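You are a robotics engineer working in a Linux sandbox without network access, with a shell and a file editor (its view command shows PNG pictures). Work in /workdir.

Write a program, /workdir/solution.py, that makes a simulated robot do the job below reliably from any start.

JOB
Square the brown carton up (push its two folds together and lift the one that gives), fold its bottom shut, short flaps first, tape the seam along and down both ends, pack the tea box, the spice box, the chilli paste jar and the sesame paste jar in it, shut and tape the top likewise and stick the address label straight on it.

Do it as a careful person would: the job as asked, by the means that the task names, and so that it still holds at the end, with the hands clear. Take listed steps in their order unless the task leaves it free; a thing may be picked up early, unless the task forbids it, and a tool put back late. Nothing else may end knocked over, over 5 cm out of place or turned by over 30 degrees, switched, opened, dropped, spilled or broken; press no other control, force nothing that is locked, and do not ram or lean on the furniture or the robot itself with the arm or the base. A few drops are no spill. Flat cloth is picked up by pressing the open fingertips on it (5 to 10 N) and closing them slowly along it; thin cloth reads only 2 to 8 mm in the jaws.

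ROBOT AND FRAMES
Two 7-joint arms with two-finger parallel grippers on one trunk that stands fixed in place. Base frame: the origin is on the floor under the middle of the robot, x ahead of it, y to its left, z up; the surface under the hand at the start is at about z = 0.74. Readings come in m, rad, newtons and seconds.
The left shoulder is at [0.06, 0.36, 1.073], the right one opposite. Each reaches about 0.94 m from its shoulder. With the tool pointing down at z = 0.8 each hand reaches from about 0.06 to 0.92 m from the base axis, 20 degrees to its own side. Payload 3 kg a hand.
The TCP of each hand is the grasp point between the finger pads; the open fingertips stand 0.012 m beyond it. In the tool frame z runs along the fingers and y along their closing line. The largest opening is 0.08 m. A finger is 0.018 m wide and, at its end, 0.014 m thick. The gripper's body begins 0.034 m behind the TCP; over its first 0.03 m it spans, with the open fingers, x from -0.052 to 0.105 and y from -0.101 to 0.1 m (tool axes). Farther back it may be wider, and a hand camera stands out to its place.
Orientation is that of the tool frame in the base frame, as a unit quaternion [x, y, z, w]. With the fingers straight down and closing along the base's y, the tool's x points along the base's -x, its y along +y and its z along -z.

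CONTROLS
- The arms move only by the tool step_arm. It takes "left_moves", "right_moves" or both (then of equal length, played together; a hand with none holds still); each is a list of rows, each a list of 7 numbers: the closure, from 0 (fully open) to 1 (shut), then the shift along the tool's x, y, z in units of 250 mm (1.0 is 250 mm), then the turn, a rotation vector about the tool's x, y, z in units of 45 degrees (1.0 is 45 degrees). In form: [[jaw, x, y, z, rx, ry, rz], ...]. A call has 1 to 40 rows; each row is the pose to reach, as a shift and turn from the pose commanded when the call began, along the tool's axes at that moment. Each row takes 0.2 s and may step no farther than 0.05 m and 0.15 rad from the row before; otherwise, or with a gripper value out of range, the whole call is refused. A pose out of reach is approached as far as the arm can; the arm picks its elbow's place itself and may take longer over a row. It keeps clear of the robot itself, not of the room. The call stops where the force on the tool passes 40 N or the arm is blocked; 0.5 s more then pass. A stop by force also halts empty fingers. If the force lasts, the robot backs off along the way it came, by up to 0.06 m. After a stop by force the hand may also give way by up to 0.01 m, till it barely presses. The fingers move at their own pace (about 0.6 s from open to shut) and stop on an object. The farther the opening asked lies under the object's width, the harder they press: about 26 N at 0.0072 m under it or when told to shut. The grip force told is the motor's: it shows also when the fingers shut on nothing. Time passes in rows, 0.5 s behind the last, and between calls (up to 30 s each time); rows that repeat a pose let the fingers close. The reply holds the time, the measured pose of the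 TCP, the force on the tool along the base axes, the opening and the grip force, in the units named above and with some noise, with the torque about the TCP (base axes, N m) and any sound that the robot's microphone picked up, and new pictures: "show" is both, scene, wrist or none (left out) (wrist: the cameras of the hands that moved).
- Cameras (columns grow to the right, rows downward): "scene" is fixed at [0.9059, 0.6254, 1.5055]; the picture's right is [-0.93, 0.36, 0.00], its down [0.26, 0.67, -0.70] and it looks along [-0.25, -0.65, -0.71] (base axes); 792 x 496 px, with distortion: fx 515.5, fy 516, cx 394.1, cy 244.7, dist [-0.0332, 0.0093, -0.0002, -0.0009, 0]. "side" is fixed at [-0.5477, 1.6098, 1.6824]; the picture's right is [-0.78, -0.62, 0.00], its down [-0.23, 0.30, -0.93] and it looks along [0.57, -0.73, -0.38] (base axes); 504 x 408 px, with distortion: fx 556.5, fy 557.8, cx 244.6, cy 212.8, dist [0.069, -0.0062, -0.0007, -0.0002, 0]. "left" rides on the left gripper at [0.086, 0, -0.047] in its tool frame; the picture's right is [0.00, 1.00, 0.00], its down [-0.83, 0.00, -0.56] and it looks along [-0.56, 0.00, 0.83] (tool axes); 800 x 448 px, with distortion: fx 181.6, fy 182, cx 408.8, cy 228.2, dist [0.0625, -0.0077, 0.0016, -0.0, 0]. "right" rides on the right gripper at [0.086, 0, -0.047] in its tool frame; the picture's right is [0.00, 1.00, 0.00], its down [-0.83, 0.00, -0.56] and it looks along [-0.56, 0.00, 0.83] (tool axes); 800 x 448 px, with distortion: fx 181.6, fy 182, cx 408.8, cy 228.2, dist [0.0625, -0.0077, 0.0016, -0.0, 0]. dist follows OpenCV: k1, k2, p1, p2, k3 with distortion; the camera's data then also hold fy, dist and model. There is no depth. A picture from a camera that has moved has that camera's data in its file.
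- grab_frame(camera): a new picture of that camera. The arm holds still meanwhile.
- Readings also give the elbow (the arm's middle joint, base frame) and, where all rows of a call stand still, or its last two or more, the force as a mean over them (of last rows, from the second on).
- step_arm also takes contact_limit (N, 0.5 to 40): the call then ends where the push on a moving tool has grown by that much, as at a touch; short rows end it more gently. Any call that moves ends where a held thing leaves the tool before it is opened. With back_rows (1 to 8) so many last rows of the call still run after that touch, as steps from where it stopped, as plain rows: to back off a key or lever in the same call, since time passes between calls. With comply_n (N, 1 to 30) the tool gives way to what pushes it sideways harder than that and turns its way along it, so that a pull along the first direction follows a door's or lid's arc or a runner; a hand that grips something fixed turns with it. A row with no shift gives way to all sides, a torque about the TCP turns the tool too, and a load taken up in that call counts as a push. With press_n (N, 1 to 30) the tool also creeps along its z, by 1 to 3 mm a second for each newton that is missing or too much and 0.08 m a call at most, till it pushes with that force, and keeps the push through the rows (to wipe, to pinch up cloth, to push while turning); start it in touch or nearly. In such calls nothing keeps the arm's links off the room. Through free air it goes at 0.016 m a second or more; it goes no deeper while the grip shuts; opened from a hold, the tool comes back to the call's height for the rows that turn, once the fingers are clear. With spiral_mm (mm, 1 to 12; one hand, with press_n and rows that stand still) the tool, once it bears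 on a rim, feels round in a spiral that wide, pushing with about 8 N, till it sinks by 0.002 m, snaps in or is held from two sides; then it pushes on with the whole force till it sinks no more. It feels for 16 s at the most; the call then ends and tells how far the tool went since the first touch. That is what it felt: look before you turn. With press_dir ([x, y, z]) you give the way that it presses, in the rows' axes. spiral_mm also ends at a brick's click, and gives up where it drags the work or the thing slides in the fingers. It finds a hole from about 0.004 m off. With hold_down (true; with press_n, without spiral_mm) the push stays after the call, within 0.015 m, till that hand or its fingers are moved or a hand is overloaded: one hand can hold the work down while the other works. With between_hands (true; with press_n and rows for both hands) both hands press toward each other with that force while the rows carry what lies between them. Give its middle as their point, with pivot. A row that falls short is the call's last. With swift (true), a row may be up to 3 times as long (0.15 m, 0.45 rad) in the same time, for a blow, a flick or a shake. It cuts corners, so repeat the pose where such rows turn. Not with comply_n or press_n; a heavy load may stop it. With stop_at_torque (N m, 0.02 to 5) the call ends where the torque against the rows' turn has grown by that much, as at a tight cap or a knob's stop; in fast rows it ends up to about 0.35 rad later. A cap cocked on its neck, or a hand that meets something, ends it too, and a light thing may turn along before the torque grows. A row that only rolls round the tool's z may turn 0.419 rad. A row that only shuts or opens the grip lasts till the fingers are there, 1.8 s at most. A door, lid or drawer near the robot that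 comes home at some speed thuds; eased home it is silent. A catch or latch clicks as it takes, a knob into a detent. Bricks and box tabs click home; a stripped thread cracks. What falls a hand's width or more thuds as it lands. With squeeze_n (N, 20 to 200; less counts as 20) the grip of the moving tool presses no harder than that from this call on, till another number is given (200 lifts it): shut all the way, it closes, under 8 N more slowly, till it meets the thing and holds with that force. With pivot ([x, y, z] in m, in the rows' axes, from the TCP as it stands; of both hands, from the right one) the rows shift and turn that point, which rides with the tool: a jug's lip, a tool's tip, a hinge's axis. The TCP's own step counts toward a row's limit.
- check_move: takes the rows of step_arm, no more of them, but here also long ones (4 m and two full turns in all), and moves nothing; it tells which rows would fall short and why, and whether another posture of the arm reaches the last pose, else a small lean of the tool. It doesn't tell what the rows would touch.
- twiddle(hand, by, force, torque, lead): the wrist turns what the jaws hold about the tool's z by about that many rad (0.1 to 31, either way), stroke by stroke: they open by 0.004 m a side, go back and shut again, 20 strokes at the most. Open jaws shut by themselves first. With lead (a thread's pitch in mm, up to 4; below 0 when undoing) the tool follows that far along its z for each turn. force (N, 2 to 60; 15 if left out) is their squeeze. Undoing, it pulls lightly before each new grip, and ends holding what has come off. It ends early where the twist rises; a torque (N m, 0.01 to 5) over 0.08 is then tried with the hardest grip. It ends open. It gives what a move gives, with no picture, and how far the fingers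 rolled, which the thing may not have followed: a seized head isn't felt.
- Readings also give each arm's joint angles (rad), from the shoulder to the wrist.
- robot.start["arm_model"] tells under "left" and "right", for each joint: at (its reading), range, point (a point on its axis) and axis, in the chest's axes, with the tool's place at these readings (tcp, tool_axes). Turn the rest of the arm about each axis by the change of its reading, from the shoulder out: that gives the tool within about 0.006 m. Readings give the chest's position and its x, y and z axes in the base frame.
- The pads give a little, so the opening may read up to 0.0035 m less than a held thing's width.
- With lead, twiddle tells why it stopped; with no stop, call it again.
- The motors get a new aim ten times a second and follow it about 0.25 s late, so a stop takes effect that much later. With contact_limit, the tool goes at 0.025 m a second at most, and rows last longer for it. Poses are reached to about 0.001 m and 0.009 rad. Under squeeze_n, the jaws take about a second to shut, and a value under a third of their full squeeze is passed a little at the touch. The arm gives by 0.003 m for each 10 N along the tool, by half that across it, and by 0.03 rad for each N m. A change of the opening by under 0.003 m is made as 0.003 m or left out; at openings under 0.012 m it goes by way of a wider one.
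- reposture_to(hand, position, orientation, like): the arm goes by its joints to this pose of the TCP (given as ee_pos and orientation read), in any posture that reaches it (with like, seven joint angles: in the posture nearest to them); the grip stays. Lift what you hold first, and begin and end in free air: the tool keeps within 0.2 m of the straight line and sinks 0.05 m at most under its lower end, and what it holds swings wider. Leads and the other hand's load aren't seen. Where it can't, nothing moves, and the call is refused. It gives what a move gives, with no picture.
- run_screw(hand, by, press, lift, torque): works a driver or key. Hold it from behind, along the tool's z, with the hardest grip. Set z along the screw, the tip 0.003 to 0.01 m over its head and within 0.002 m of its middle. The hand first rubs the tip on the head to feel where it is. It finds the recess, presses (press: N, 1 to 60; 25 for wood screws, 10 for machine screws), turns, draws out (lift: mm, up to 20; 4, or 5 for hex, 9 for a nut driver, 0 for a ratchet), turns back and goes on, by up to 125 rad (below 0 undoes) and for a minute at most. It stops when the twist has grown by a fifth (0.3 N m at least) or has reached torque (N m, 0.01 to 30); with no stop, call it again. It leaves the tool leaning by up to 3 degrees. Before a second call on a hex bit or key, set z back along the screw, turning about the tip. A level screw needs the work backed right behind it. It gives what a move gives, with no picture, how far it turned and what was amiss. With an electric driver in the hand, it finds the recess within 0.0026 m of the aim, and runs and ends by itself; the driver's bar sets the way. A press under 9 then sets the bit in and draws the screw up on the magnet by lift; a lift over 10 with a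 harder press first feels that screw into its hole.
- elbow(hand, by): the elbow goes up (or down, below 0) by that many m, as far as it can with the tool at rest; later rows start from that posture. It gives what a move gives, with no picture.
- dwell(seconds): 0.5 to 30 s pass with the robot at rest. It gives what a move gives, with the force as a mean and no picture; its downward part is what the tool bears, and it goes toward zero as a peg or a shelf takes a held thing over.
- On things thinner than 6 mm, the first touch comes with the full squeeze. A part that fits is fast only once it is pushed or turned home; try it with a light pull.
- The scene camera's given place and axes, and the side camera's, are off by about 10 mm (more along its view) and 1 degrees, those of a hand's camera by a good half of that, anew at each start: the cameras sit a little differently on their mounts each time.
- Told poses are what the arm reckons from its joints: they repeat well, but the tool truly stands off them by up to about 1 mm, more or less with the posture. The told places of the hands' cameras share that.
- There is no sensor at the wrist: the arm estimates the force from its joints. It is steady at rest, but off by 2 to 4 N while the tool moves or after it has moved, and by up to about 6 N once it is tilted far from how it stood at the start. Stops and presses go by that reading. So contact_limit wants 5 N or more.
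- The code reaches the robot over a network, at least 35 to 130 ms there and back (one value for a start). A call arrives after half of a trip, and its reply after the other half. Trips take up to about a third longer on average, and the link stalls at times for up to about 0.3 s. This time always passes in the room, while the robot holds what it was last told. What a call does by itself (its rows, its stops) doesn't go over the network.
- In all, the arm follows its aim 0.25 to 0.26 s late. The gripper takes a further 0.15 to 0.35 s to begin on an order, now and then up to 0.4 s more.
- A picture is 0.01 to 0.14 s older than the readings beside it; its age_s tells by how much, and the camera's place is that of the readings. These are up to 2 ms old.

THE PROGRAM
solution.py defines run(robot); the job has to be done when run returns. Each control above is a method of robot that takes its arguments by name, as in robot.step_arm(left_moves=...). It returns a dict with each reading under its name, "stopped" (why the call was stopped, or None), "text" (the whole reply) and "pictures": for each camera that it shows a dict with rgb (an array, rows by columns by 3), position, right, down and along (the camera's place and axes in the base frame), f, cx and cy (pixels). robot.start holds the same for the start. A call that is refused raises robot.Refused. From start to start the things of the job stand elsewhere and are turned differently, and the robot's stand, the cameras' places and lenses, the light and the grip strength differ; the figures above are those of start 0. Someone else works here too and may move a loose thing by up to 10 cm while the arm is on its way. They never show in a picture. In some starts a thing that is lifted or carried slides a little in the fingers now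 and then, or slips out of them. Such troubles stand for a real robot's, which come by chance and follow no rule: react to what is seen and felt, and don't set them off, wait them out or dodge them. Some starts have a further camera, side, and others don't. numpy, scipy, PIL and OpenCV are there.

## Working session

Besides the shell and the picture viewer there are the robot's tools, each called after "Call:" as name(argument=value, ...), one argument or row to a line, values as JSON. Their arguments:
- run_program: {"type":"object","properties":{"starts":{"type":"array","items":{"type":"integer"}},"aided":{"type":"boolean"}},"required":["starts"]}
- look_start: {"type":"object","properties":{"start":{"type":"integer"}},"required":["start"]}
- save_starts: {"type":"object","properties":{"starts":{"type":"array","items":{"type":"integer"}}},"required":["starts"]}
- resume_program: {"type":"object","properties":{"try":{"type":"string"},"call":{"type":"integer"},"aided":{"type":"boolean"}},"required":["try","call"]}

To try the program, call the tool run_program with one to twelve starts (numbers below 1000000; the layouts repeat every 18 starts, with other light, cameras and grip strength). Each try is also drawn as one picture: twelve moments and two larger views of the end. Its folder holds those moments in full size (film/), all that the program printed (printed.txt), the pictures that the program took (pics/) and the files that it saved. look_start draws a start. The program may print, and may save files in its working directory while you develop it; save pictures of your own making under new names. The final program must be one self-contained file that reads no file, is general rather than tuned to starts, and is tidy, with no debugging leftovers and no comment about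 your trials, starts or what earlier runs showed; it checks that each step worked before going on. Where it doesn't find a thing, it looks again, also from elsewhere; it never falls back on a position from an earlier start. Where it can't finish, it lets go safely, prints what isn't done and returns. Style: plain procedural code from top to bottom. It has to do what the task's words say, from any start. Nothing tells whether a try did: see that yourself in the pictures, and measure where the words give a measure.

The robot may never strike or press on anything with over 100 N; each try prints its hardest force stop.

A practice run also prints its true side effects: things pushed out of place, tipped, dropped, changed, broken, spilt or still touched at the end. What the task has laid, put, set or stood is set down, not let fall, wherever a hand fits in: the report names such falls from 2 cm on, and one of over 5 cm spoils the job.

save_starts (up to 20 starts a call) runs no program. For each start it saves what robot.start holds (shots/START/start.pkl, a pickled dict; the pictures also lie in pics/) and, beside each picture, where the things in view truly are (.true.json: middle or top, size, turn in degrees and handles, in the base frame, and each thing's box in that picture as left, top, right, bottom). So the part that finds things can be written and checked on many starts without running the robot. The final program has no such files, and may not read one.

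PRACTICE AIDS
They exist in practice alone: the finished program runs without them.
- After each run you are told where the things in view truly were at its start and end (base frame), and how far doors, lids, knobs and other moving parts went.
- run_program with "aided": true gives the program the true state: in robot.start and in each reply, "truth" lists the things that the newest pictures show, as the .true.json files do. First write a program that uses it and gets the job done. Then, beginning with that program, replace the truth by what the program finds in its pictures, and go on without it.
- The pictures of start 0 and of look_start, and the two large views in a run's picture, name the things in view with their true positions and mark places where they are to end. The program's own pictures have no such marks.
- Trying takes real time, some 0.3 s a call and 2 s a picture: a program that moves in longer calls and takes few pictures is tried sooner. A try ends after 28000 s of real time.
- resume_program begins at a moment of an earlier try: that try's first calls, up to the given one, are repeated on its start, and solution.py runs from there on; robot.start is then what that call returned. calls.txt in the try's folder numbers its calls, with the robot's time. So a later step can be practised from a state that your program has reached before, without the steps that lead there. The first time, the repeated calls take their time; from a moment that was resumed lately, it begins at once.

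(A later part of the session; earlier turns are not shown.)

```bash
cd /workdir && cat src/e_steps.py
```

```text
# ---------------------------------------------------------------- looking round

def fingertips_on(point, normal, axes, jaw=1, gap=0):
    """The pose at which the fingertips stand gap off a surface with that outward normal."""
    gap += (0.054 - 0.04 * jaw) * abs(normal @ axes[:, 1]) + 0.0087 * abs(normal @ axes[:, 0])
    return point + gap * normal - 0.0123 * axes[:, 2], axes, jaw


def leaning(hand, yaw, lean):
    """Axes of a hand that reaches in from its own side with the fingers side by side and the camera outside."""
    return rot(Z, yaw) @ rot(X, -SIDE[hand] * lean) @ down(-90 * SIDE[hand])


def look_from_sides(around, height):
    views = look(**{hand: (vec(around[0] - 0.02, around[1] + 0.15 * SIDE[hand], height), leaning(hand, 0, 12), 0)
                    for hand in HANDS})
    for hand in HANDS:
        relax(hand)
    return views


def look_for(name, find, around, height):
    """Looks at a place from both sides till find() answers, higher up each time."""
    for rise in (0, 0.05, 0.1):
        found = find(look_from_sides(around[:2] - vec(rise, 0), height + rise))
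        if found is not None:
            return found
    raise RuntimeError(f'the {name} is not to be seen as it should be')


def survey():
    """Calibrates the cameras, finds all things, and picks the places to work at and to keep the goods."""
    move_both(lambda hand: at_height(aim(hand), max(1.04, aim(hand)[0][2])))
    views = []
    for rise in (0, 0.07):
        for x, y, z, lean, yaw in ((0.52, 0.23, 1.1, 0, 0), (0.66, 0.16, 1.04, 0, 85), (0.66, 0.19, 1.08, 0, 170),
                                   (0.6, 0.23, 1.04, 20, 90), (0.66, 0.22, 1.04, 0, 0)):
            views += look(**{hand: (vec(x - rise, side * y, z + rise), rot(X, -side * lean) @ down(-side * yaw), 0)
                             for hand, side in SIDE.items()})
        matches = match_features(views[-10:])
        calibrate(views[-10:], matches)
        balance(views)
        points = calibrate(views[-10:], matches, find_flat(views[-10:], (0.62, -0.05), 0.35))
        for view in views:
            update_view(view)
        places = {name: find_good(views, name, (0.65, 0.1), 0.45) for name in GOODS}
        places.update({'carton': find_flat(views, (0.62, -0.05), 0.35), 'tape gun': find_gun(views, (0.65, -0.25), 0.45),
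                       'label': find_label(views, (0.75, -0.25), 0.45)})
        missing = [name for name, pose in places.items() if pose is None]
        if not missing:
            break
    else:
        raise RuntimeError('not found: ' + ', '.join(missing))
    y = max(0.03, placed(np.vstack(GUN), places['tape gun'])[:, 1].max() + 0.4, places['label'][1] + 0.4)
    state['edge'] = find_table_edge(views, y)
    state['wall'] = min(-0.52, hand_points(gun_grasp(places['tape gun']))[:, 1].min() + 0.018)
    x = max(0.56, state['edge'] + 0.137)
    nearer = np.clip(0.6, x - 0.04, x + 0.02)
    state['spots'] = dict(crosswise=vec(x, y, 0), lengthwise=vec(x, y, -10),
                          taping=vec(nearer, max(0.03, y - 0.15), 70 * (0.575 - nearer)))
    state['spots']['gun'] = vec(min(nearer + 0.03, places['label'][0] - 0.26), state['spots']['taping'][1] - 0.21, 0, 0)
    front = max(0.48, find_table_edge(views, y + 0.6) + 0.075)
    state['bays'] = [vec(front + dx, y + dy) for dy in (0.645, 0.54) for dx in (0.1, 0)]
    board = points[(abs(points - [0.95, 0, TABLE + 0.17]) < [0.35, 0.3, 0.08]).all(1)]
    state['board'] = np.median(board[:, 0] - 0.36 * (board[:, 2] - TABLE)) if len(board) > 20 else np.inf
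    state['places'], state['gun start'] = places, drawn_in(places['tape gun'])


# ---------------------------------------------------------------- handling the goods

# How far a carried good stays over the table.
LIFT = 0.025


def jaw_for(width):
    return max(0.0, 1 - width / 0.08)


def hand_points(pose):
    """Points on the outside of the hand at this pose."""
    position, axes, jaw = pose
    half = 0.04 * (1 - jaw)
    points = [(x, side * (half + y), z) for side in (1, -1) for x in (-0.009, 0.009)
              for y, z in ((0, 0.012), (0.014, 0.012), (0, -0.015), (0.02, -0.015))]
    points += [(x, y, z) for x in (-0.03, 0.03) for y in np.linspace(-0.1, 0.1, 9) for z in (-0.04, -0.11)]
    points += [(x, y, z) for y in (-0.02, 0.02) for x, z in ((-0.053, -0.045), (0.095, -0.05), (0.115, -0.07))]
    return position + np.array(points) @ axes.T


def off_board(points):
    """How far the points are from the leaflet's board, which leans back."""
    return state['board'] + 0.36 * (points[:, 2] - TABLE) - points[:, 0] - 0.01


def clearance(name, points):
    """How far the points stay from the leaflet's board, the label's feeder, the carton and the other goods."""
    places = state['places']
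    carton = (state['carton']['pose'], vec(0.34, 0.28, 0.155)) if 'carton' in state else (places['carton'], vec(0.25, 0.36, 0.012))
    things = [(places[other], good_size(other, places[other])) for other in GOODS.keys() - {name}]
    gaps = [off_board(points)]
    for pose, size in things + [carton, (places['label'], vec(0.17, 0.12, 0.075))]:
        local = abs((points - placed(Z * size[2] / 2, pose)) @ rot(Z, pose[2]))
        if size[0] == size[1]:
            local[:, 0], local[:, 1] = np.hypot(local[:, 0], local[:, 1]), 0
        gaps.append((local - size / 2).max(1))
    return np.min(gaps)


def handy(hand, pose):
    """Whether the hand can take this pose and lift from there."""
    return max(stretch(hand, pose[0] + Z * rise, pose[1]) for rise in (0, 0.1)) < 0.709 and abs(twist(hand, *pose[:2])) < 145


def span_of(name, turn):
    """How wide the good is between fingers that are turned so far from its yaw."""
    return good_size(name, state['places'][name])[int(abs(wrap(turn, 180)) < 45)]


def grasps(hand, name, point, ways):
    """The grasps at a point of the good for those ways (turn, tilt) that are handy, the best first, each with its turn."""
    pose, options = state['places'][name], []
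    for turn, tilt in ways:
        span, skew = span_of(name, turn), abs(wrap(turn, 90)) * (span_of(name, 0) != span_of(name, 90))
        grasp = placed(point, pose), down(pose[2] + turn) @ rot(Y, tilt), jaw_for(span + 0.018 + skew / 1000)
        if handy(hand, grasp) and hand_points(grasp)[:, 2].min() > TABLE + 0.002:
            travel = np.degrees(Rotation.from_matrix(aim(hand)[1].T @ grasp[1]).magnitude())
            free = min(0.012, clearance(name, hand_points(grasp)))
            options.append((abs(tilt) + skew + travel / 12 + 600 * span - 6000 * free, grasp, turn))
    return [option[1:] for option in sorted(options, key=lambda option: option[0])]


def top_grasps(hand, name, depth, across_only, slant=48):
    """Grasps from above that reach depth down the good and lean by slant at most."""
    length, width, height = good_size(name, state['places'][name])
    turns = range(0, 360, 10 if length == width else 180 if across_only else 90)
    tilts = [way * tilt for tilt in (0, 10, 18, 25, 32, 40, 48) for way in (1, -1) if tilt <= slant]
    return grasps(hand, name, Z * (height - depth), [(turn, tilt) for turn in turns for tilt in tilts])


def far_grasps(hand, name):
    """Grasps askew and short of the middle, for a good that is barely in reach. It turns to fit the fingers."""
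    pose = state['places'][name]
    top, inward = Z * (good_size(name, pose)[2] - 0.013), rot(Z, bearing(hand, pose) - pose[2]) @ -X
    ways = [(turn, tilt) for turn in range(0, 360, 5) for tilt in (48, -48) if 'jar' in name or not 30 < abs(wrap(turn, 180)) < 75]
    return [option for inset in (0.01, 0.022) for option in grasps(hand, name, top + inward * inset, ways)]


def seek(hand, name, find):
    """Finds a thing that isn't where it was, looking from farther off and from several sides."""
    around = state['places'][name]
    beyond = np.linalg.norm(around[:2] - [0.06, 0.36 * SIDE[hand]]) - 0.7
    for back, yaw in ((0.05, 0), (0.12, -60), (0.12, 50)):
        spot = vec(*around[:2], 1.08) - rot(Z, bearing(hand, around)) @ X * max(back, beyond)
        pose = find(look(**{hand: (spot, down(yaw * SIDE[hand]), 0)}), around)
        if pose is not None:
            state['places'][name] = pose
            return
    raise RuntimeError(f'the {name} is not to be found')


def find_anew(name):
    """Finds a good that has fallen or been moved, and sees from two sides how it rests."""
    seek('left', name, lambda views, around: find_fallen(views, name, around, 0.3))
    around = state['places'][name]
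    views = [view for yaw in (0, -90) for view in look(left=(placed((-0.07, 0, 0.19), (*around[:2], yaw)), down(yaw), 0))]
    pose = find_fallen(views, name, around, 0.05)
    if pose is not None:
        state['places'][name] = pose


def carry(hand, name, path, **options):
    """Moves a hand with the good it holds. Tells whether that is still in the fingers."""
    width = opening(hand)
    stopped = try_move(**{hand: path}, **options)
    state['places'][name] = vec(*aim(hand)[0][:2], *state['places'][name][2:])
    return not stopped and opening(hand) > width - 0.008


def low_route(hand, name, goal):
    """Waypoints that carry a lifted good to just over the goal, close to the table wherever nothing is in the way."""
    rows = [aim(hand)] + interpolate({hand: route(hand, shifted(goal, Z * LIFT))}, 0.15, 0.7)[hand]
    rises = []
    for pose in rows:
        points = np.vstack([hand_points(pose), drum(*pose[0][:2], 0.042, TABLE + LIFT, TABLE + 0.06)])
        rises.append(max((0, 0.07, 0.145), key=lambda rise: min(0.008, clearance(name, points + Z * rise))))
    return [within_reach(hand, shifted(pose, Z * max(rises[max(0, index - 1):index + 2]))) for index, pose in enumerate(rows)]


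def lift_good(hand, name, grasp, span):
    """Grips a good where it is span wide and lifts it. Tells whether that worked."""
    move(**{hand: route(hand, at_height(grasp, max(TABLE + 0.11, grasp[0][2] + 0.05)))})
    if not try_move(**{hand: grasp}, speed=0.025, contact_limit=10):
        try_move(**{hand: shifted(grasp, 0, 1)}, hold=3, squeeze_n=20)
    if abs(opening(hand) - span) < 0.007 and carry(hand, name, shifted(grasp, Z * LIFT, 1), speed=0.07):
        return True
    move(**{hand: [(None, None, grasp[2])] * 4 + [within_reach(hand, at_height(grasp, TABLE + 0.17))]})
    return False


def park(hand):
    """Takes an empty hand up and to its own side."""
    move(**{hand: within_reach(hand, at_height(aim(hand), TABLE + 0.25))})
    move(**{hand: route(hand, (vec(0.55, 0.3 * SIDE[hand], 1.06), leaning(hand, 0, 12), 0))})


def put_right(name):
    """Turns a fallen good up by a quarter. One that lies awkwardly or stands out of the left hand's reach is moved first."""
    pose = state['places'][name]
    length, _, height = good_size(name, pose)
    slanting = grasps('left', name, vec(length / 2 - 0.016, 0, height - 0.021), [(0, 45), (180, -30)] if pose[3] else [])
    plans = [('left', option, 90) for option in slanting if clearance(name, hand_points(option[0])) > 0.005]
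    plans += [(hand, option, 0) for hand in HANDS for option in top_grasps(hand, name, 0.021, True)[:3]]
    plans += [(hand, option, 0) for hand in HANDS for option in far_grasps(hand, name)[:3]]
    spots = level_grid(np.arange(max(state['edge'] + 0.08, state['bays'][1][0]), 0.85, 0.03), np.arange(-0.2, state['bays'][0][1], 0.03), TABLE)
    for hand, (grasp, across), roll in plans:
        yaw, space, reach = (-90, 0.13, 0.66) if hand == 'left' else (pose[2], 0.055, 0.8)
        turn = rot(Z, yaw) @ rot(Y, -roll) @ rot(Z, -pose[2])
        for spot in sorted(spots.reshape(-1, 3), key=lambda spot: np.linalg.norm(spot[:2] - pose[:2])):
            end = spot + Z * (length if roll else height) / 2 + turn @ (grasp[0] - placed(Z * height / 2, pose)), turn @ grasp[1], 1
            around = np.vstack([drum(0, 0, radius, 0, 0.05) for radius in np.linspace(0.02, space, 4)]) + spot
            if np.linalg.norm(spot[:2] - [0.06, 0.36]) < reach and handy(hand, end) and clearance(name, np.vstack([around, hand_points(end)])) > 0.005:
                if hand == 'right':
                    park('left')
                move(**{hand: route(hand, within_reach(hand, at_height(grasp, TABLE + 0.2)))})
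                if (lift_good(hand, name, grasp, span_of(name, across))
                        and carry(hand, name, [shifted(row, Z * 0.015) for row in low_route(hand, name, end)])):
                    set_down(hand, name, end)
                park(hand)
                return find_anew(name)
    raise RuntimeError(f'the {name} is out of reach')


def pick_good(name, *way):
    """Takes a good with the left hand, once a close look shows it at rest. Returns the grasp and the good's turn in it."""
    for _ in range(12):
        around, options = state['places'][name], top_grasps('left', name, *way)
        if around[3] or not options:
            put_right(name)
            continue
        move(left=route('left', within_reach('left', at_height(shifted(options[0][0], 0, 0), max(aim('left')[0][2] - 0.05, TABLE + 0.15)))))
        pose = find_good(look(left=at_height(shifted(options[0][0], 0, 0), TABLE + 0.125)), name, around, 0.05)
        if pose is None:
            find_anew(name)
            continue
        state['places'][name] = pose
        for grasp, turn in top_grasps('left', name, *way)[:1]:
            if np.linalg.norm((pose - around)[:2]) < 0.01:
                if lift_good('left', name, grasp, span_of(name, turn)):
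                    return grasp, turn
                find_anew(name)
    raise RuntimeError(f'the {name} does not stay in the fingers')


def set_down(hand, name, pose):
    """Lowers the held good till it stands, lets go and lifts the hand away. Tells whether it was held all the way."""
    held = carry(hand, name, shifted(pose, Z * 0.015), speed=0.08)
    if held:
        try_move(**{hand: pose}, speed=0.025, contact_limit=7)
    jaw = jaw_for(opening(hand) + 0.009)
    move(**{hand: [(None, None, jaw)] * 3 + [shifted(pose, Z * 0.11, jaw)]}, speed=0.15)
    return held


def clear_goods():
    """Stands the goods aside, out of the way of the arms, the freest and leftmost first."""
    def ease(name):
        room = [clearance(name, hand_points(grasp)) for grasp, _ in top_grasps('left', name, 0.016, False)[:1]]
        return min(0.012, sum(room)), state['places'][name][1]

    waiting = state.setdefault('waiting', list(GOODS))
    for _ in range(12):
        name, bay = max(waiting, key=ease), state['bays'][-len(waiting)]
        grasp, turn = pick_good(name, 0.016, False)
        yaw = state['places'][name][2] + turn
        wide = turn % 180 == 90 and 'box' in name
        poses = {goal: (vec(*bay, grasp[0][2]), rot(Z, goal - yaw) @ grasp[1], 1) for goal in (-90, 0, 90, 180)}
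        goal = min(poses, key=lambda goal: (-min(0.004, clearance(name, hand_points(shifted(poses[goal], 0, grasp[2])))),
                                            wide != (goal % 180 == 0), abs(wrap(goal - yaw)) + 90 * (goal > 0)))
        if carry('left', name, low_route('left', name, poses[goal])) and set_down('left', name, poses[goal]):
            state['places'][name] = vec(*bay, goal - turn, 0)
            waiting.remove(name)
        else:
            find_anew(name)
        if not waiting:
            return
    raise RuntimeError('the goods could not be stood aside')


# ---------------------------------------------------------------- opening the carton

def look_at_flat():
    around = state['places']['carton']
    state['places']['carton'] = look_for('flat carton', lambda views: find_flat(views, around, 0.15), around, TABLE + 0.26)
    return state['places']['carton']


def slide_flat():
    """Slides the flat carton to the working place under the fingertips of both hands."""
    goal = state['spots']['crosswise'] - Y * 0.075
    for _ in range(6):
        pose = look_at_flat()
        if np.linalg.norm((pose - goal)[:2]) < 0.015 and abs(pose[2]) < 5:
            return pose
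        turn = np.clip(pose[2], -90, 90)
        start = np.clip(pose[2], -45, 45)

        def touch(hand, share, height):
            yaw = start - turn * share
            return fingertips_on(placed((0, 0.11 * SIDE[hand], height), (*(pose + (goal - pose) * share)[:2], yaw)),
                                 Z, leaning(hand, yaw, 3), 0.5)

        move_both(lambda hand: touch(hand, 0, 0.035))
        move_both(lambda hand: touch(hand, 0, 0.006), speed=0.04)
        move_both(lambda hand: [touch(hand, share, 0.006) for share in np.linspace(0, 1, 12)] + [touch(hand, 1, 0.006), touch(hand, 1, 0.04)],
                  speed=0.12, turn=0.5)
    raise RuntimeError('the flat carton does not follow the fingers')


def look_at_tube():
    around = state['tube']
    tube = state['tube'] = look_for('opened carton', lambda views: find_tube(views, around), around, TABLE + 0.3)
    state['places']['carton'] = vec(*placed(Y * -0.075, tube)[:2], tube[2])


def push_folds(peak):
    """Pushes the two folds together, lifts the right one over to the peak angle, and lets it spring back square."""
    tube = state['tube']

    def edge_at(hand, y, z, lean):
        axes = leaning(hand, tube[2], lean)
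        return placed((0, y, z), tube) - axes @ vec(-0.0087, 0, 0.0123), axes, 0

    def push(hand, angle, slack=0):
        if hand == 'left':
            y = np.interp(angle, (12, 40, 83, 90, 105, 120, 136, 150), (0.098, 0.102, 0.107, 0.116, 0.137, 0.165, 0.25, 0.28))
            return edge_at(hand, y + slack, np.interp(angle, (30, 90), (0.003, 0.012)), np.interp(angle, (30, 80), (8, 30)))
        radius = slack + np.interp(angle, (12, 40, 90, 120), (0.143, 0.145, 0.146, 0.148))
        return edge_at(hand, -0.105 - radius * cos(angle), 0.0035 + radius * sin(angle),
                       np.interp(angle, (0, 40, 90, 136), (22, 28, 25, 10)))

    start = tube[3]
    move_both(lambda hand: [at_height(push(hand, start, 0.02), aim(hand)[0][2] - 0.05), shifted(push(hand, start, 0.02), Z * 0.03)])
    move_both(lambda hand: push(hand, start, 0.017), speed=0.05)
    move_both(lambda hand: push(hand, start), speed=0.02)
    move_both(lambda hand: [push(hand, angle) for angle in np.linspace(start, peak, 34)], speed=0.1, hold=6)
    move(right=[push('right', angle, 0.012) for angle in np.linspace(peak - 6, 66, 10)], speed=0.1)
    move_both(lambda hand: at_height(aim(hand), TABLE + 0.22))


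def square_up():
    peak = 136
    for _ in range(5):
        if 'tube' not in state or state['tube'][3] < 10:
            flat = slide_flat()
            state['tube'] = vec(*placed(Y * 0.075, flat)[:2], flat[2], 2)
        if state['tube'][3] > 73:
            return
        push_folds(peak)
        look_at_tube()
        peak += 5 * (state['tube'][3] > 55)
    raise RuntimeError('the carton does not stay square')


def between_hands(hand, middle, yaw, roll, half, jaw, droop=0):
    """A level hand's pose with its fingertips flat on a wall, half off the middle; roll turns it about the line of push."""
    outward = rot(Z, yaw) @ Y * SIDE[hand]
    axes = rot(Z, yaw) @ rot(Y, roll) @ rot(X, -90 * SIDE[hand]) @ down() @ rot(Y, -droop * sin(roll))
    return fingertips_on(middle + outward * half, outward, axes, jaw)


def turn_hands_down():
    for hand in HANDS:
        reposture(hand, (aim(hand)[0] + vec(0, 0.05 * SIDE[hand], 0.03), leaning(hand, 0, 12), 0))


def stand_up():
    """Takes the lying carton between the hands and stands it bottom up."""
    if 'carton' in state:
        return
    square_up()
    tube = state['tube']
    start, end = placed((0, -0.106 * cos(tube[3]), 0.108), tube), placed((0.03, 0, 0.127), state['spots']['crosswise'])

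    def grip(hand, middle, share, half=0.105):
        return between_hands(hand, middle, tube[2] * (1 - share), 90 * share, half, 0.45, 5)

    move_both(lambda hand: grip(hand, start + Z * 0.14, 0, 0.15))
    move_both(lambda hand: grip(hand, start, 0, 0.135), speed=0.12)
    move_both(lambda hand: grip(hand, start, 0), speed=0.04, hold=2)
    move_both(lambda hand: [grip(hand, start + Z * 0.085, 0), grip(hand, end + Z * 0.05, 1)], speed=0.1, turn=0.5)
    move_both(lambda hand: grip(hand, end, 1), speed=0.05)
    move_both(lambda hand: [grip(hand, end, 1, 0.112), grip(hand, end, 1, 0.14), grip(hand, end + Z * 0.18, 1, 0.15)], speed=0.15)
    turn_hands_down()
    state['carton'] = dict(pose=state['spots']['crosswise'], lengthwise=False, middle=0.126, flaps=dict.fromkeys(FLAPS, 0))
    look_at_carton()
```

```bash
cd /workdir && cat src/f_flaps.py
```

```text
# ---------------------------------------------------------------- flaps

def look_at_carton(moved=()):
    carton = state['carton']
    for _ in range(2):
        around = carton['pose']
        look_for('carton', lambda views: find_carton(views, moved), around, TABLE + carton['middle'] + 0.25)
        if np.linalg.norm((carton['pose'] - around)[:2]) < 0.04:
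            break
    return carton


def check_flaps(flaps, expected, tolerance):
    state['carton']['flaps'].update(dict.fromkeys(flaps, expected))
    angles = look_at_carton(flaps)['flaps']
    for flap in flaps:
        if abs(angles[flap] - expected) > tolerance:
            raise RuntimeError(f'the {flap} flap stands at {angles[flap]:.0f} degrees')


def stands_at(spot, slack=1):
    miss = state['carton']['pose'] - state['spots'][spot]
    return np.linalg.norm(miss[:2]) < 0.015 * slack and abs(miss[2]) < 4 * slack


def on_carton(x, y, z):
    """A point given from the middle of the standing carton's shut upper face."""
    return placed((x, y, state['carton']['middle'] + 0.0527 + z), state['carton']['pose'])


def on_flap(flap, angle, radius, axes, jaw=1, gap=0, inside=False):
    """The pose at which the fingertips touch a flap that is bent inward by angle."""
    distance, height = hinge(flap)
    outward = rot(Z, state['carton']['pose'][2]) @ FLAPS[flap]
    point = placed(Z * height, state['carton']['pose']) + outward * (distance - radius * sin(angle)) + Z * radius * cos(angle)
    return fingertips_on(point, (outward * cos(angle) + Z * sin(angle)) * (-1 if inside else 1), axes, jaw, gap + 0.0017)


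def lift_hands():
    move_both(lambda hand: at_height(aim(hand), max(aim(hand)[0][2], on_carton(0, 0, 0.11)[2])))


def fold_short_flaps():
    """Folds both upright short flaps in at once, past flat, so that they stay more than half shut."""
    carton = state['carton']

    def push(hand, angle, gap=0, beyond=0):
        axes = rot(Z, carton['pose'][2]) @ rot(X, -SIDE[hand] * np.interp(angle, (90, 125), (42, 32))) @ down()
        return on_flap(hand, angle, beyond + np.interp(angle, (60, 135), (0.05, 0.032)), axes, gap=gap)

    start = min(carton['flaps'][hand] for hand in HANDS)
    move_both(lambda hand: push(hand, min(start, 10), 0.03, 0.05))
    move_both(lambda hand: [push(hand, start, 0.02)] + [push(hand, angle) for angle in np.linspace(start, 118, 12)], speed=0.07, hold=8)
    move_both(lambda hand: [push(hand, angle, 0.003) for angle in np.linspace(118, 35, 7)], speed=0.1)
    lift_hands()
    check_flaps(HANDS, 62, 22)


def spread_flaps():
    """Bends the left and right flaps out to make room for the hand. Bent farther, they would not stay shut later."""
    carton = state['carton']

    def push(hand, angle, gap=0, radius=0.06):
        return on_flap(hand, angle, radius, leaning(hand, carton['pose'][2], 12), gap=gap, inside=True)

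    start = max(carton['flaps'][hand] for hand in HANDS)
    move_both(lambda hand: push(hand, start, 0.015, 0.1))
    move_both(lambda hand: [push(hand, start, 0.015)] + [push(hand, angle) for angle in np.linspace(start, -103, 12)], speed=0.08, hold=5)
    move_both(lambda hand: [push(hand, angle, 0.003) for angle in np.linspace(-103, -35, 7)], speed=0.1)
    lift_hands()
    check_flaps(HANDS, -54, 15)


def gather_flaps(flaps, peak):
    """Sweeps two facing flaps, which are spread, up and inward to the peak angle."""
    carton = state['carton']
    yaw = carton['pose'][2] - 90 * ('far' in flaps)

    def push(hand, angle, gap=0, beyond=0):
        flap = flaps[HANDS.index(hand)]
        lean = np.interp(angle, (-60, 60), (-18, 12) if flap == 'far' else (15, 30))
        return on_flap(flap, angle, beyond + np.interp(angle, (20, 100), (0.06, 0.043)), leaning(hand, yaw, lean), gap=gap)

    start = min(0, *(carton['flaps'][flap] for flap in flaps)) - 16
    move_both(lambda hand: route(hand, at_height(push(hand, start, 0, 0.025), on_carton(0, 0, 0.12)[2])))
    move_both(lambda hand: [push(hand, start, 0, 0.025)] + [push(hand, angle) for angle in np.linspace(start, peak, 18)], speed=0.06, hold=8)
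    move_both(lambda hand: [push(hand, angle, 0.003) for angle in np.linspace(peak, peak / 2 - 25, 6)], speed=0.1)
    lift_hands()
    check_flaps(flaps, 0.64 * peak - 16, 22)


def turn_carton(spot):
    """Gives the empty carton a quarter turn on the table by one of its upright long flaps."""
    carton = state['carton']
    lengthwise = spot != 'crosswise'
    flap, way = ('right', 1) if lengthwise else ('near', -1)
    if carton['lengthwise'] != lengthwise:
        order = ['far', 'left', 'near', 'right']
        carton.update(pose=carton['pose'] - Z * 90 * way, lengthwise=lengthwise,
                      flaps={order[(index + way) % 4]: carton['flaps'][name] for index, name in enumerate(order)})
    start, goal = carton['pose'], state['spots'][spot]
    (distance, height), angle = hinge(flap), carton['flaps'][flap]
    point = FLAPS[flap] * (distance - 0.055 * sin(angle)) + Z * (height + 0.055 * cos(angle))
    axes = rot(np.cross(FLAPS[flap], Z), angle) @ down(135 + 45 * way)

    def pinch(share, rise, jaw):
        pose = start + (goal - start) * share
        return placed(point + Z * rise, pose), rot(Z, pose[2]) @ axes, jaw

    move(left=shifted(aim('left'), Y * 0.13), right=pinch(0, 0.06, 0.5))
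    move(right=pinch(0, 0, 0.5), speed=0.1)
    move(right=pinch(0, 0, 1), hold=4, squeeze_n=200)
    if opening('right') < 0.0015:
        raise RuntimeError('the fingers missed the flap')
    move(right=[pinch(share, 0.001, 1) for share in np.linspace(0, 1, 20)])
    carton['pose'] = goal
    move(right=[pinch(1, 0, 0.5)] * 4 + [pinch(1, 0.06, 0.5)], speed=0.15)
    look_at_carton()
    push_carton(spot)


def swing_carton(goal):
    """Takes a carton that stands far askew between the leaning fingers of both hands, and turns it toward the goal."""
    carton, start = state['carton'], state['carton']['pose']
    yaw = wrap(start[2] + 12, 90) - 12
    half, across = hinge('left' if abs(wrap(start[2] - yaw, 180)) < 45 else 'far')[0], rot(Z, yaw) @ Y
    shift, turn = across * (across @ (goal - start)) * (abs(yaw) < 15), np.clip(yaw + goal[2] - start[2], -62, 38) - yaw

    def grip(hand, slid, turned, gap=0, rise=0):
        outward = rot(Z, turn * turned) @ across * SIDE[hand]
        point = placed(Z * (max(carton['middle'], 0.085) + rise), start) + shift * slid + outward * half
        return fingertips_on(point, outward, leaning(hand, yaw + turn * turned, 45), 0, gap + 0.001)

    move_both(lambda hand: grip(hand, 0, 0, 0.04, 0.14))
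    move_both(lambda hand: grip(hand, 0, 0, 0.02), speed=0.08)
    move_both(lambda hand: [grip(hand, 0, 0)] + [grip(hand, 1, share) for share in np.linspace(0, 1, 12)], speed=0.04)
    move_both(lambda hand: [grip(hand, 1, 1, 0.02), grip(hand, 1, 1, 0.04, 0.14)], speed=0.1)
    carton['pose'] = start + shift + Z * turn


def push_carton(spot, slack=1):
    """Slides the carton back to its place between the hands if it has strayed."""
    carton, goal = state['carton'], state['spots'][spot]

    def grip(hand, share, gap, rise=0, roll=90):
        pose = carton['pose'] + (goal - carton['pose']) * share
        return between_hands(hand, placed(Z * (carton['middle'] + 0.015 + rise), pose), pose[2], roll, hinge(hand)[0] + gap, 0.2, 6)

    for _ in range(6):
        if stands_at(spot, slack):
            return
        if abs(carton['pose'][2] - goal[2]) > 20:
            swing_carton(goal)
            look_at_carton()
            continue
        move_both(lambda hand: [grip(hand, 0, 0.06, 0.2, 0), grip(hand, 0, 0.05, 0.13)])
        move_both(lambda hand: [grip(hand, 0, 0.025), grip(hand, 0, 0.008)], speed=0.08)
        move_both(lambda hand: [grip(hand, share, -0.001) for share in (0, *np.linspace(0, 1, 8), 1)], speed=0.04, turn=0.3)
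        move_both(lambda hand: [grip(hand, 1, 0.006), grip(hand, 1, 0.03), grip(hand, 1, 0.05, 0.2)], speed=0.15)
        turn_hands_down()
        carton['pose'] = goal
        look_at_carton()
    raise RuntimeError('the carton does not stay in its place')


def fold_long_flaps():
    """Holds both short flaps flat with the left hand and folds the long flaps over them, the right one first.

    A long flap is started by its top edge, pressing down, as a push from the side would slide the carton away.
    """
    carton = state['carton']
    yaw = carton['pose'][2]

    def push(hand, angle, gap=0, beyond=0):
        lean = np.interp(angle, (5, 45), (35, 55))
        radius = beyond + np.interp(angle, (min(10, carton['flaps'][hand]), 14, 35, 90), (0.075, 0.072, 0.07, 0.045))
        return on_flap(hand, angle, radius, leaning(hand, yaw, lean), jaw=0, gap=gap - 0.0087 * max(0, cos(angle + lean)))

    def sweep(hand):
        return [push(hand, angle) for angle in np.linspace(carton['flaps'][hand], 95, 18)]

    def ready(hand, beyond=0):
        return push(hand, carton['flaps'][hand], 0.025, beyond)

    press = fingertips_on(on_carton(0.033 * sin(carton['skew']), 0.033, -0.007), Z, leaning('left', yaw, 3), 0)
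    move(left=shifted(press, Z * 0.1), right=ready('right', 0.04))
    move(left=press, right=ready('right'), speed=0.06)
    move(right=sweep('right'), speed=0.05, hold=2)
    move(left=[shifted(press, Z * 0.11), shifted(press, Z * 0.11 + Y * 0.05), ready('left', 0.04), ready('left')], speed=0.12)
    move(left=sweep('left'), speed=0.05, hold=10)
    move_both(lambda hand: [on_flap(hand, angle, 0.045, leaning(hand, yaw, 55), 0, 0.003) for angle in range(80, 20, -10)], speed=0.1)
    lift_hands()
    carton['flaps'].update(far=85, near=85)
    check_flaps(HANDS, 50, 20)


def turn_over():
    """Takes the carton between the hands by its long walls and turns it end over end onto its taped bottom."""
    carton, goal = state['carton'], state['spots']['lengthwise']
    if carton['middle'] < 0.1:
        return
    start, end = placed(Z * 0.118, carton['pose']), placed(Z * 0.0625, goal)

    def grip(hand, middle, share, half=0.0745):
        yaw = carton['pose'][2] + (goal[2] - carton['pose'][2]) * share
        return between_hands(hand, middle, yaw, 180 * share - 90, half, 0.2, 6)

    move_both(lambda hand: grip(hand, start + Z * 0.12, 0, 0.11))
    move_both(lambda hand: grip(hand, start, 0, 0.095), speed=0.08)
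    move_both(lambda hand: grip(hand, start, 0), speed=0.03, hold=2)
    move_both(lambda hand: [grip(hand, start + Z * 0.06, 0), grip(hand, start + Z * 0.06, 0.5), grip(hand, end + Z * 0.08, 1)], speed=0.1, turn=0.6)
    move_both(lambda hand: grip(hand, end, 1), speed=0.05)
    move_both(lambda hand: [grip(hand, end, 1, 0.082), grip(hand, end, 1, 0.1), grip(hand, end + Z * 0.2, 1, 0.12)], speed=0.15)
    turn_hands_down()
    carton.update(pose=goal, middle=0.0527)
    check_flaps(FLAPS, 0, 30)


# Where the goods stand in the carton: a box and a jar on each short flap of its bottom.
SLOTS = {'chilli paste jar': (0.042, -0.036), 'sesame paste jar': (-0.042, -0.036),
         'tea box': (-0.041, 0.033), 'spice box': (0.041, 0.033)}


def pack_good(name):
    """Stands one good in its slot, and takes it anew if it is then seen elsewhere."""
    carton, (x, y), (_, width, height) = state['carton'], SLOTS[name], GOODS[name][:3]
    level = max(0.063, height - 0.012)

    def in_slot(rise=0):
        return placed((x + y * sin(carton['skew']), y, FLOOR + level + rise), carton['pose']), rot(Z, carton['pose'][2] - 90) @ axes, 1

    seen = None
    for _ in range(5):
        if seen is None:
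            grasp, turn = pick_good(name, height - level, True, 32)
            axes, held = rot(Z, -state['places'][name][2] - turn) @ grasp[1], True
        else:
            yaw = carton['pose'][2] - 90
            yaw += wrap(seen[2] - yaw, 180) * ('box' in name)
            axes, held = down(), lift_good('left', name, (placed(Z * (FLOOR + level + 0.003), seen), down(yaw), jaw_for(width + 0.012)), width)
        if held and carry('left', name, low_route('left', name, in_slot())):
            find_carton(look(left=aim('left'), right=aim('right')), ())
            if carry('left', name, in_slot(0.15)):
                set_down('left', name, in_slot())
        move(left=at_height(aim('left'), TABLE + 0.21))
        views = look(left=(on_carton(0, -0.02, 0.11), down(carton['pose'][2] - 90), 0))
        look_at_carton()
        seen = find_packed(views, name, carton['pose'], 0.085)
        if seen is None:
            find_anew(name)
        elif np.linalg.norm(seen[:2] - in_slot()[0][:2]) < 0.012:
            state['places'][name] = seen
            state['packed'].add(name)
            return
    raise RuntimeError(f'the {name} does not stand in the carton')


def pack_goods():
    for name in SLOTS:
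        if name not in state['packed']:
            pack_good(name)
```

```bash
cd /workdir && sed -n 1,330p src/g_tape.py
```

```text
# ---------------------------------------------------------------- fetching the tape gun

GUN_OUTLINE = np.vstack([GUN[0], GUN[1][::5], block((0.1, -0.064, 0.004), (0.153, -0.03, 0.054)), [(-0.09, -0.017, 0.03)]])


def room(points):
    """How far the points stay from the carton, the label's feeder, the leaflet's board and a wall on the right."""
    gaps = [off_board(points), points[:, 1] - state['wall']]
    for pose, middle, size in ((state['places']['label'], X * 0.018, (0.07, 0.06, 0.075)),
                               (state['carton']['pose'], X * 0, (0.112, 0.08, state['carton']['middle'] + 0.11))):
        gaps.append((abs((points - placed(middle, pose)) @ rot(Z, pose[2])) - size).max(1))
    return np.min(gaps)


def slides_free(points, by):
    return min(room(points + by * share) for share in np.linspace(0.1, 1, 10)) > min(room(points), 0.005) - 0.005


def reachable(pose, hand='right'):
    """Whether the hand can take this pose, with room for itself, the wrist and the forearm."""
    if stretch(hand, *pose[:2]) > 0.712 or abs(twist(hand, *pose[:2])) > 145:
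        return False
    wrist = pose[0] - 0.207 * pose[1][:, 2]
    arm = wrist + level_grid(np.linspace(-0.2, 0.04, 7), (-0.07, 0, 0.07), -0.07).reshape(-1, 3) @ rot(Z, bearing(hand, wrist)).T
    return min(room(hand_points(pose)), room(arm)) > -0.006


def gun_grasp(pose):
    """The hand leans back so that the handle's end rests under the camera and the gun cannot swivel."""
    return placed((-0.042, -0.017, 0.029), pose), down(pose[2]) @ rot(Y, -15), 1


def drawn_in(pose):
    """Where the gun comes to lie when the fingers of a hand that has to keep off a wall close on it."""
    return pose + vec(0, np.clip(state['wall'] - hand_points(gun_grasp(pose))[:, 1].min(), 0, 0.018), 0, 0)


def holds_gun():
    return aim('right')[2] == 1 and 0.017 < opening('right') < 0.04


def lies_handy(pose):
    """Whether the gun can be taken for taping as it lies, and carried low to its spot beside the carton."""
    pose = drawn_in(pose)
    if pose[3] or abs(wrap(pose[2])) > 40 or not reachable(gun_grasp(pose)):
        return False
    points, way = np.vstack([on_gun(GUN_OUTLINE, pose), hand_points(gun_grasp(pose))]) + Z * 0.03, state['spots']['gun'] - pose
    return slides_free(points, X * way[0]) and slides_free(points + X * way[0], Y * way[1])


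def end_grasp(pose):
    """A grasp at the handle's end from which the gun can be carried hanging, or None."""
    point = on_gun((-0.129, -0.017, 0.029), pose) - Z * 0.005
    grasps = [(point, down(pose[2] + turn) @ rot(Y, tilt), 0.4) for tilt in (0, 15, -15, 30, -30) for turn in (0, 180)]
    way = (state['spots']['gun'][:3] + vec(0.03, -0.06, 0) - point) * [1, 1, 0]
    return next(filter(reachable, grasps), None) if slides_free(on_gun(GUN_OUTLINE[GUN_OUTLINE[:, 0] < 0.05], pose), way) else None


def look_at_gun():
    """Finds the gun from above, till it is seen at rest."""
    for _ in range(5):
        around = state['places']['tape gun']
        near, far = (placed((-0.075, -0.017, 0.17), around), down(around[2]), 0), (vec(around[0] - 0.07, around[1], TABLE + 0.29), down(), 0)
        pose = find_gun(look(right=near if lies_handy(around) else far), around, 0.2)
        if pose is None:
            move(right=at_height(aim('right'), TABLE + 0.29))
            seek('right', 'tape gun', lambda views, place: find_gun(views, place, 0.45))
            continue
        state['places']['tape gun'] = pose
        if np.linalg.norm((pose - around)[:2]) < 0.03 and pose[3] == around[3]:
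            state['wall'] = min(state['wall'], on_gun(GUN_OUTLINE, pose)[:, 1].min())
            return pose
        move(right=at_height(aim('right'), TABLE + 0.29))
    raise RuntimeError('the tape gun is not to be seen')


def drag_holds(pose):
    """The ways in which a hand can drag the lying gun: with shut fingers on its top or, reaching out, by its handle."""
    holds = []
    for hand in HANDS[::-1]:
        outward = rot(Z, bearing(hand, pose)) @ -Y
        holds += [(0, hand, fingertips_on(on_gun((0.03, -0.01, 0.029), pose) + Z * 0.021, Z, lean @ down(yaw)))
                  for lean in (np.eye(3), rot(X, -8), rot(X, 8), rot(outward, 10)) for yaw in (0, -45, 45, -90, 90)]
        holds += [(lean, hand, (on_gun((x, -0.017, 0.029), pose) + Z * 0.005, rot(axis, lean) @ down(pose[2] + turn), 0.2))
                  for lean in (10, 20, 30, 45) for axis in (outward, -SIDE[hand] * X) for x in (-0.06, -0.13) for turn in (0, 180)]
    return [(hand, hold) for _, hand, hold in sorted(holds, key=lambda entry: entry[0])
            if reachable(hold, hand) and hand_points(hold)[:, 2].min() > TABLE]


def make_room():
    """Shifts the carton away from a gun that lies right beside it."""
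    x, y, _ = look_at_carton()['pose']
    if room(on_gun(GUN_OUTLINE, state['places']['tape gun'])) < 0.06:
        swing_carton(vec(x, min(y + 0.1, state['bays'][-1][1] - 0.28), 0))


def drag_gun(pose):
    """Slides a gun that lies awkwardly the shortest way to where it can be taken, or else as near to its spot as can be."""
    outline, holds = on_gun(GUN_OUTLINE, pose), drag_holds(pose)

    def cost(by):
        takeable = all(lies_handy(end) or end_grasp(end) for end in (pose + vec(*by, 0) * share for share in (1, 0.7)))
        return np.linalg.norm(by) if takeable else 1 + np.linalg.norm((pose - state['spots']['gun'])[:2] + by[:2])

    shifts = [by for by in level_grid(*[np.linspace(-0.36, 0.36, 25)] * 2, 0).reshape(-1, 3)
              if pose[0] + by[0] > state['edge'] + 0.05 and np.linalg.norm(by) > 0.02 and slides_free(outline, by)]
    for by in sorted(shifts, key=cost):
        for hand, hold in holds:
            if all(reachable(shifted(hold, by * share), hand) for share in np.linspace(1, 0.2, 5)):
                park(HANDS[hand == 'left'])
                descend(hold, 0.02 * (hold[2] == 1), hand)
                move(**{hand: [shifted(hold, 0, 1)] * 5 + [shifted(hold, by, 1)] * 2 + [shifted(hold, by)] * 4}, speed=0.04, squeeze_n=20)
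                state['places']['tape gun'] = pose + vec(*by, 0)
                return rise() if hand == 'right' else park(hand)
    make_room()
    raise RuntimeError('the tape gun lies out of reach')


def tip_gun(pose):
    """Takes a gun that stands on edge by its roll, carries it to its spot and eases it over onto its side."""
    foot, spot = on_gun((0.037, 0.0095, 0.029), pose) * [1, 1, 0] + Z * TABLE, placed((0.04, 0, 0), state['spots']['gun'])
    for turn, tilt in ((0, -15), (180, -35), (0, 0), (180, -20), (0, -35)):
        grasp = foot + Z * 0.088, rot(Z, pose[2]) @ rot(Y, tilt) @ down(turn), 0

        def tipped(angle, rise):
            edge, axes = spot + vec(0, -0.029, rise), rot(Z, -pose[2] - turn) @ grasp[1]
            return edge + rot(X, angle) @ vec(0, 0.029, 0.088), rot(X, angle) @ axes, 1

        if reachable(grasp):
            descend(grasp)
            move(right=shifted(grasp, 0, 1), hold=5, squeeze_n=200)
            try_move(right=within_reach('right', shifted(grasp, Z * 0.04, 1)), speed=0.08)
            state['places']['tape gun'] = state['spots']['gun'] + vec(0, -0.08, 0, 1)
            try_move(right=route('right', shifted(tipped(0, 0.04), -Y * 0.06)) + [tipped(0, 0.008), tipped(25, 0.006), tipped(50, 0.004)], speed=0.08)
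            accept_pose('right')
            move(right=[(None, None, 0)] * 4 + [shifted(aim('right'), aim('right')[1][:, 2] * -0.07, 0)], speed=0.05)
            return move(right=(spot + vec(0, -0.1, 0.29), down(), 0))
    raise RuntimeError('the tape gun stands out of reach')


def off_wall(pose):
    """How far the right elbow has to swing inward for the hand to work at this pose."""
    return np.interp(pose[0][1] - state['wall'], (0.12, 0.22), (30, 0))


def descend(pose, gap=0, hand='right'):
    """Brings a hand from above to gap over a pose, slowly where a wall may be near."""
    aside = Y * max(0, state['wall'] + 0.13 - pose[0][1])
    move(**{hand: route(hand, within_reach(hand, at_height(shifted(pose, aside), aim(hand)[0][2]))) + [shifted(pose, aside + Z * 0.1)]})
    reposture(hand, aim(hand), off_wall(pose))
    move(**{hand: [shifted(pose, Z * 0.06), shifted(pose, Z * gap)]}, speed=0.05)


def rise(height=0.29):
    """Opens the right hand and takes it up and off the wall."""
    start = aim('right')
    aside = Y * max(0, state['wall'] + 0.13 - start[0][1])
    move(right=[(None, None, 0.4)] * 4 * holds_gun() + [shifted(start, Z * 0.02)[:2], shifted(start, Z * 0.07, 0.4)], speed=0.08)
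    move(right=within_reach('right', at_height(shifted(start, aside, 0.4), TABLE + height)))


def lay_gun_right(pose):
    """Lifts the gun by the end of its handle, so that it swivels and hangs, and lays it right side up beside the carton."""
    grasp, spot = end_grasp(pose), state['spots']['gun']
    hanging = within_reach('right', (grasp[0] + Z * 0.3, down(heading(grasp[1])), 1))

    def laying(x, y, z, tilt):
        return on_gun((x - 0.129, y - 0.017, z), spot), rot(Y, -tilt) @ down(heading(grasp[1]) - pose[2] + 180 * pose[3]), 1

    descend(grasp)
    move(right=shifted(grasp, 0, 1), hold=5, squeeze_n=20)
    if (carry_gun([shifted(grasp, Z * 0.1, 1), hanging], speed=0.08)
            and carry_gun(laying(0.16, -0.04, 0.32, 0)[:1], speed=0.15)
            and carry_gun(route('right', laying(0.16, -0.04, 0.32, 0)) + [laying(0.16, 0, 0.31, 35)])
            and carry_gun([laying(0.09, 0, 0.28, 30), laying(0.02, 0, 0.24, 0), laying(0, 0, 0.038, -5)], speed=0.06)):
        state['places']['tape gun'] = spot
    rise()
    relax('right')


def carry_gun(path, **options):
    """Moves the right hand with the gun. Tells whether that is still in the fingers; if not, it is looked for there."""
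    stopped = holds_gun() and try_move(right=path, **options)
    if not holds_gun():
        state['places']['tape gun'] = vec(*aim('right')[0][:2], 0, 1)
    elif stopped:
        raise RuntimeError(stopped)
    return holds_gun()


def gun_over(pose, height, nod=0):
    """The right hand's pose that holds the gun on its side over a place on the table, its handle raised by nod."""
    offset, turn = state['held']
    axes = rot(Z, pose[2]) @ rot(Y, nod) @ turn.T
    return placed(Z * (height + 0.153 * sin(nod)), pose) - axes @ offset, axes, 1


def low_way(pose):
    """Waypoints close over the table from the gun's place to its spot beside the carton, round the label's feeder.

    Near the robot the hand stands upright, or else the forearm would swing out sideways.
    """
    spot = state['spots']['gun']
    return [gun_over(pose, 0.035), gun_over((spot[0], *pose[1:]), 0.03, 15), gun_over(spot, 0.03, 15)]


def settle_elbow(inward):
    """Sets the right elbow while the gun is held over its spot."""
    if carry_gun(gun_over(state['spots']['gun'], 0.045, 15)):
        reposture('right', aim('right'), inward)


def pick_gun():
    """Takes the gun by its handle and holds it beside the carton. Its place and axes in the hand are state['held']."""
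    position, axes, _ = gun_grasp((0, 0, 0))
    state['held'] = axes.T @ (Z * TABLE - position), axes.T
    for _ in range(10):
        pose = look_at_gun()
        taken = drawn_in(pose)
        state.setdefault('gun home', taken if lies_handy(pose) else state['gun start'])
        if lies_handy(pose):
            descend(shifted(gun_grasp(taken), 0, jaw_for(0.048 + 2 * (taken - pose)[1])))
            try_move(right=gun_grasp(taken), hold=6, squeeze_n=200)
            state['handle'] = opening('right')
            if abs(state['handle'] - 0.022) < 0.005 and carry_gun(low_way(taken)):
                return
            rise()
        elif pose[3] > 1:
            tip_gun(pose)
        elif end_grasp(pose):
            lay_gun_right(pose)
        else:
            drag_gun(pose)
    raise RuntimeError('the tape gun could not be taken')


def return_gun():
    """Lays the gun back where it was taken, and takes it up anew if it ends elsewhere."""
    home = state['gun home']
    for _ in range(4):
        settle_elbow(off_wall(gun_grasp(home)))
        if carry_gun(low_way(home)[:0:-1]) and carry_gun([gun_over(home, 0.035), gun_over(home, 0.012)], speed=0.07):
            try_move(right=gun_over(home, 0.001), speed=0.02, contact_limit=12)
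            state['places']['tape gun'] = home
        rise(0.17 if holds_gun() else 0.29)
        miss = look_at_gun() - home
        if np.linalg.norm(miss[:2]) < 0.025 and abs(wrap(miss[2])) < 12 and not miss[3]:
            move(right=at_height(aim('right'), TABLE + 0.29))
            del state['gun home']
            return
        pick_gun()
    raise RuntimeError('the tape gun could not be laid back')


# ---------------------------------------------------------------- taping

# The roller's middle on the gun, and its distance from the carton's middle on an end wall and from the top on the seam.
ROLLER, ON_WALL, ON_SEAM = vec(0.1415, -0.051, 0.029), 0.1205, 0.0115
# How far the tape goes down the end walls: nearly to the other seam's tape.
TAPE_END = -0.049


def roller_at(x, z, pitch, wedge=0):
    """The right hand's pose that brings the roller to that point over the seam, the gun pointing down by pitch.

    The hand is turned on by wedge about its fingers.
    """
    offset, turn = state['held']
    axes = rot(Z, state['carton']['pose'][2]) @ rot(Y, pitch) @ rot(X, 90) @ turn.T
    return on_carton(x, 0, z) - axes @ (offset + turn @ ROLLER), axes @ rot(Z, wedge), 1


def beside_carton(x, pitch):
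    return shifted(roller_at(x, -state['carton']['middle'], pitch), -Y * 0.15)


def raising_way():
    """Waypoints that turn the gun from level over its spot to upright beside the carton.

    It nods before it rolls, which keeps the elbow off a wall on the right.
    """
    spot = state['spots']['gun']
    return [gun_over(spot, 0.06, 40), beside_carton(spot[0] + 0.11 - state['carton']['pose'][0], 60)]


def inspect_gun():
    """Brings the gun behind the carton and sees with the left camera how it sits in the right hand."""
    settle_elbow(0)
    move(right=raising_way() + [beside_carton(0.145, 88), roller_at(0.14, TAPE_END, 92)])
    views = look(left=(on_carton(0.08, 0.2, 0.15), leaning('left', 0, 40), 0))
    views += look(left=(on_carton(-0.04, 0.12, 0.15), rot(Z, -25) @ rot(Y, -40) @ down(), 0))
    position, axes = measured('right')
    offset, turn = state['held']

    def held(values):
        return vec(values[0], 0, values[1]) + rot(Y, values[2]) @ offset, rot(Y, values[2]) @ turn

    def shape(values):
        return [position + (held(values)[0] + part @ held(values)[1].T) @ axes.T for part in GUN]

    values, share = fit(views, shape, 'reddish yellowish', np.zeros(3), (0.005, 0.005, 5), (14, 8, 4, 3))
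    print('gun in hand', np.round(values * [1000, 1000, 1], 1), round(share, 2))
    state['held'] = held(values)
    if share < 0.4:
        raise RuntimeError('the tape gun does not sit right in the hand')


def wedging():
    """The angle by which the handle stands askew between the fingers, as their opening tells."""
    return np.interp(opening('right') - state['handle'], (0.0007, 0.002, 0.01), (0, 9, 31))


def press_wall(end, z, pitch, askew=0):
    """Presses the roller on an end wall with about 6 N, and returns the x and the wedge that keep it so.

    The fingers give way to it, and hold the more the farther the handle has wedged them apart.
    """
    move(right=roller_at(end * (ON_WALL + 0.003), z, pitch, askew), speed=0.03, hold=1)
    give = np.clip(0.3 / state['reply']['right_finger_force'] - 0.0083, 0.0009, 0.0046)
    wedge, free = end * (1 + give / 0.00037), force('right')[0]
    for x in end * np.arange(ON_WALL, ON_WALL - 0.022, -0.0035):
        move(right=roller_at(x, z, pitch, wedge), speed=0.02, turn=0.15, hold=1)
        if opening('right') > state['handle'] + give - 0.0004 or end * (force('right')[0] - free) > 7:
            return x, wedge
    raise RuntimeError('the roller does not bear on the carton')


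def press_seam(x, pitch, askew):
```

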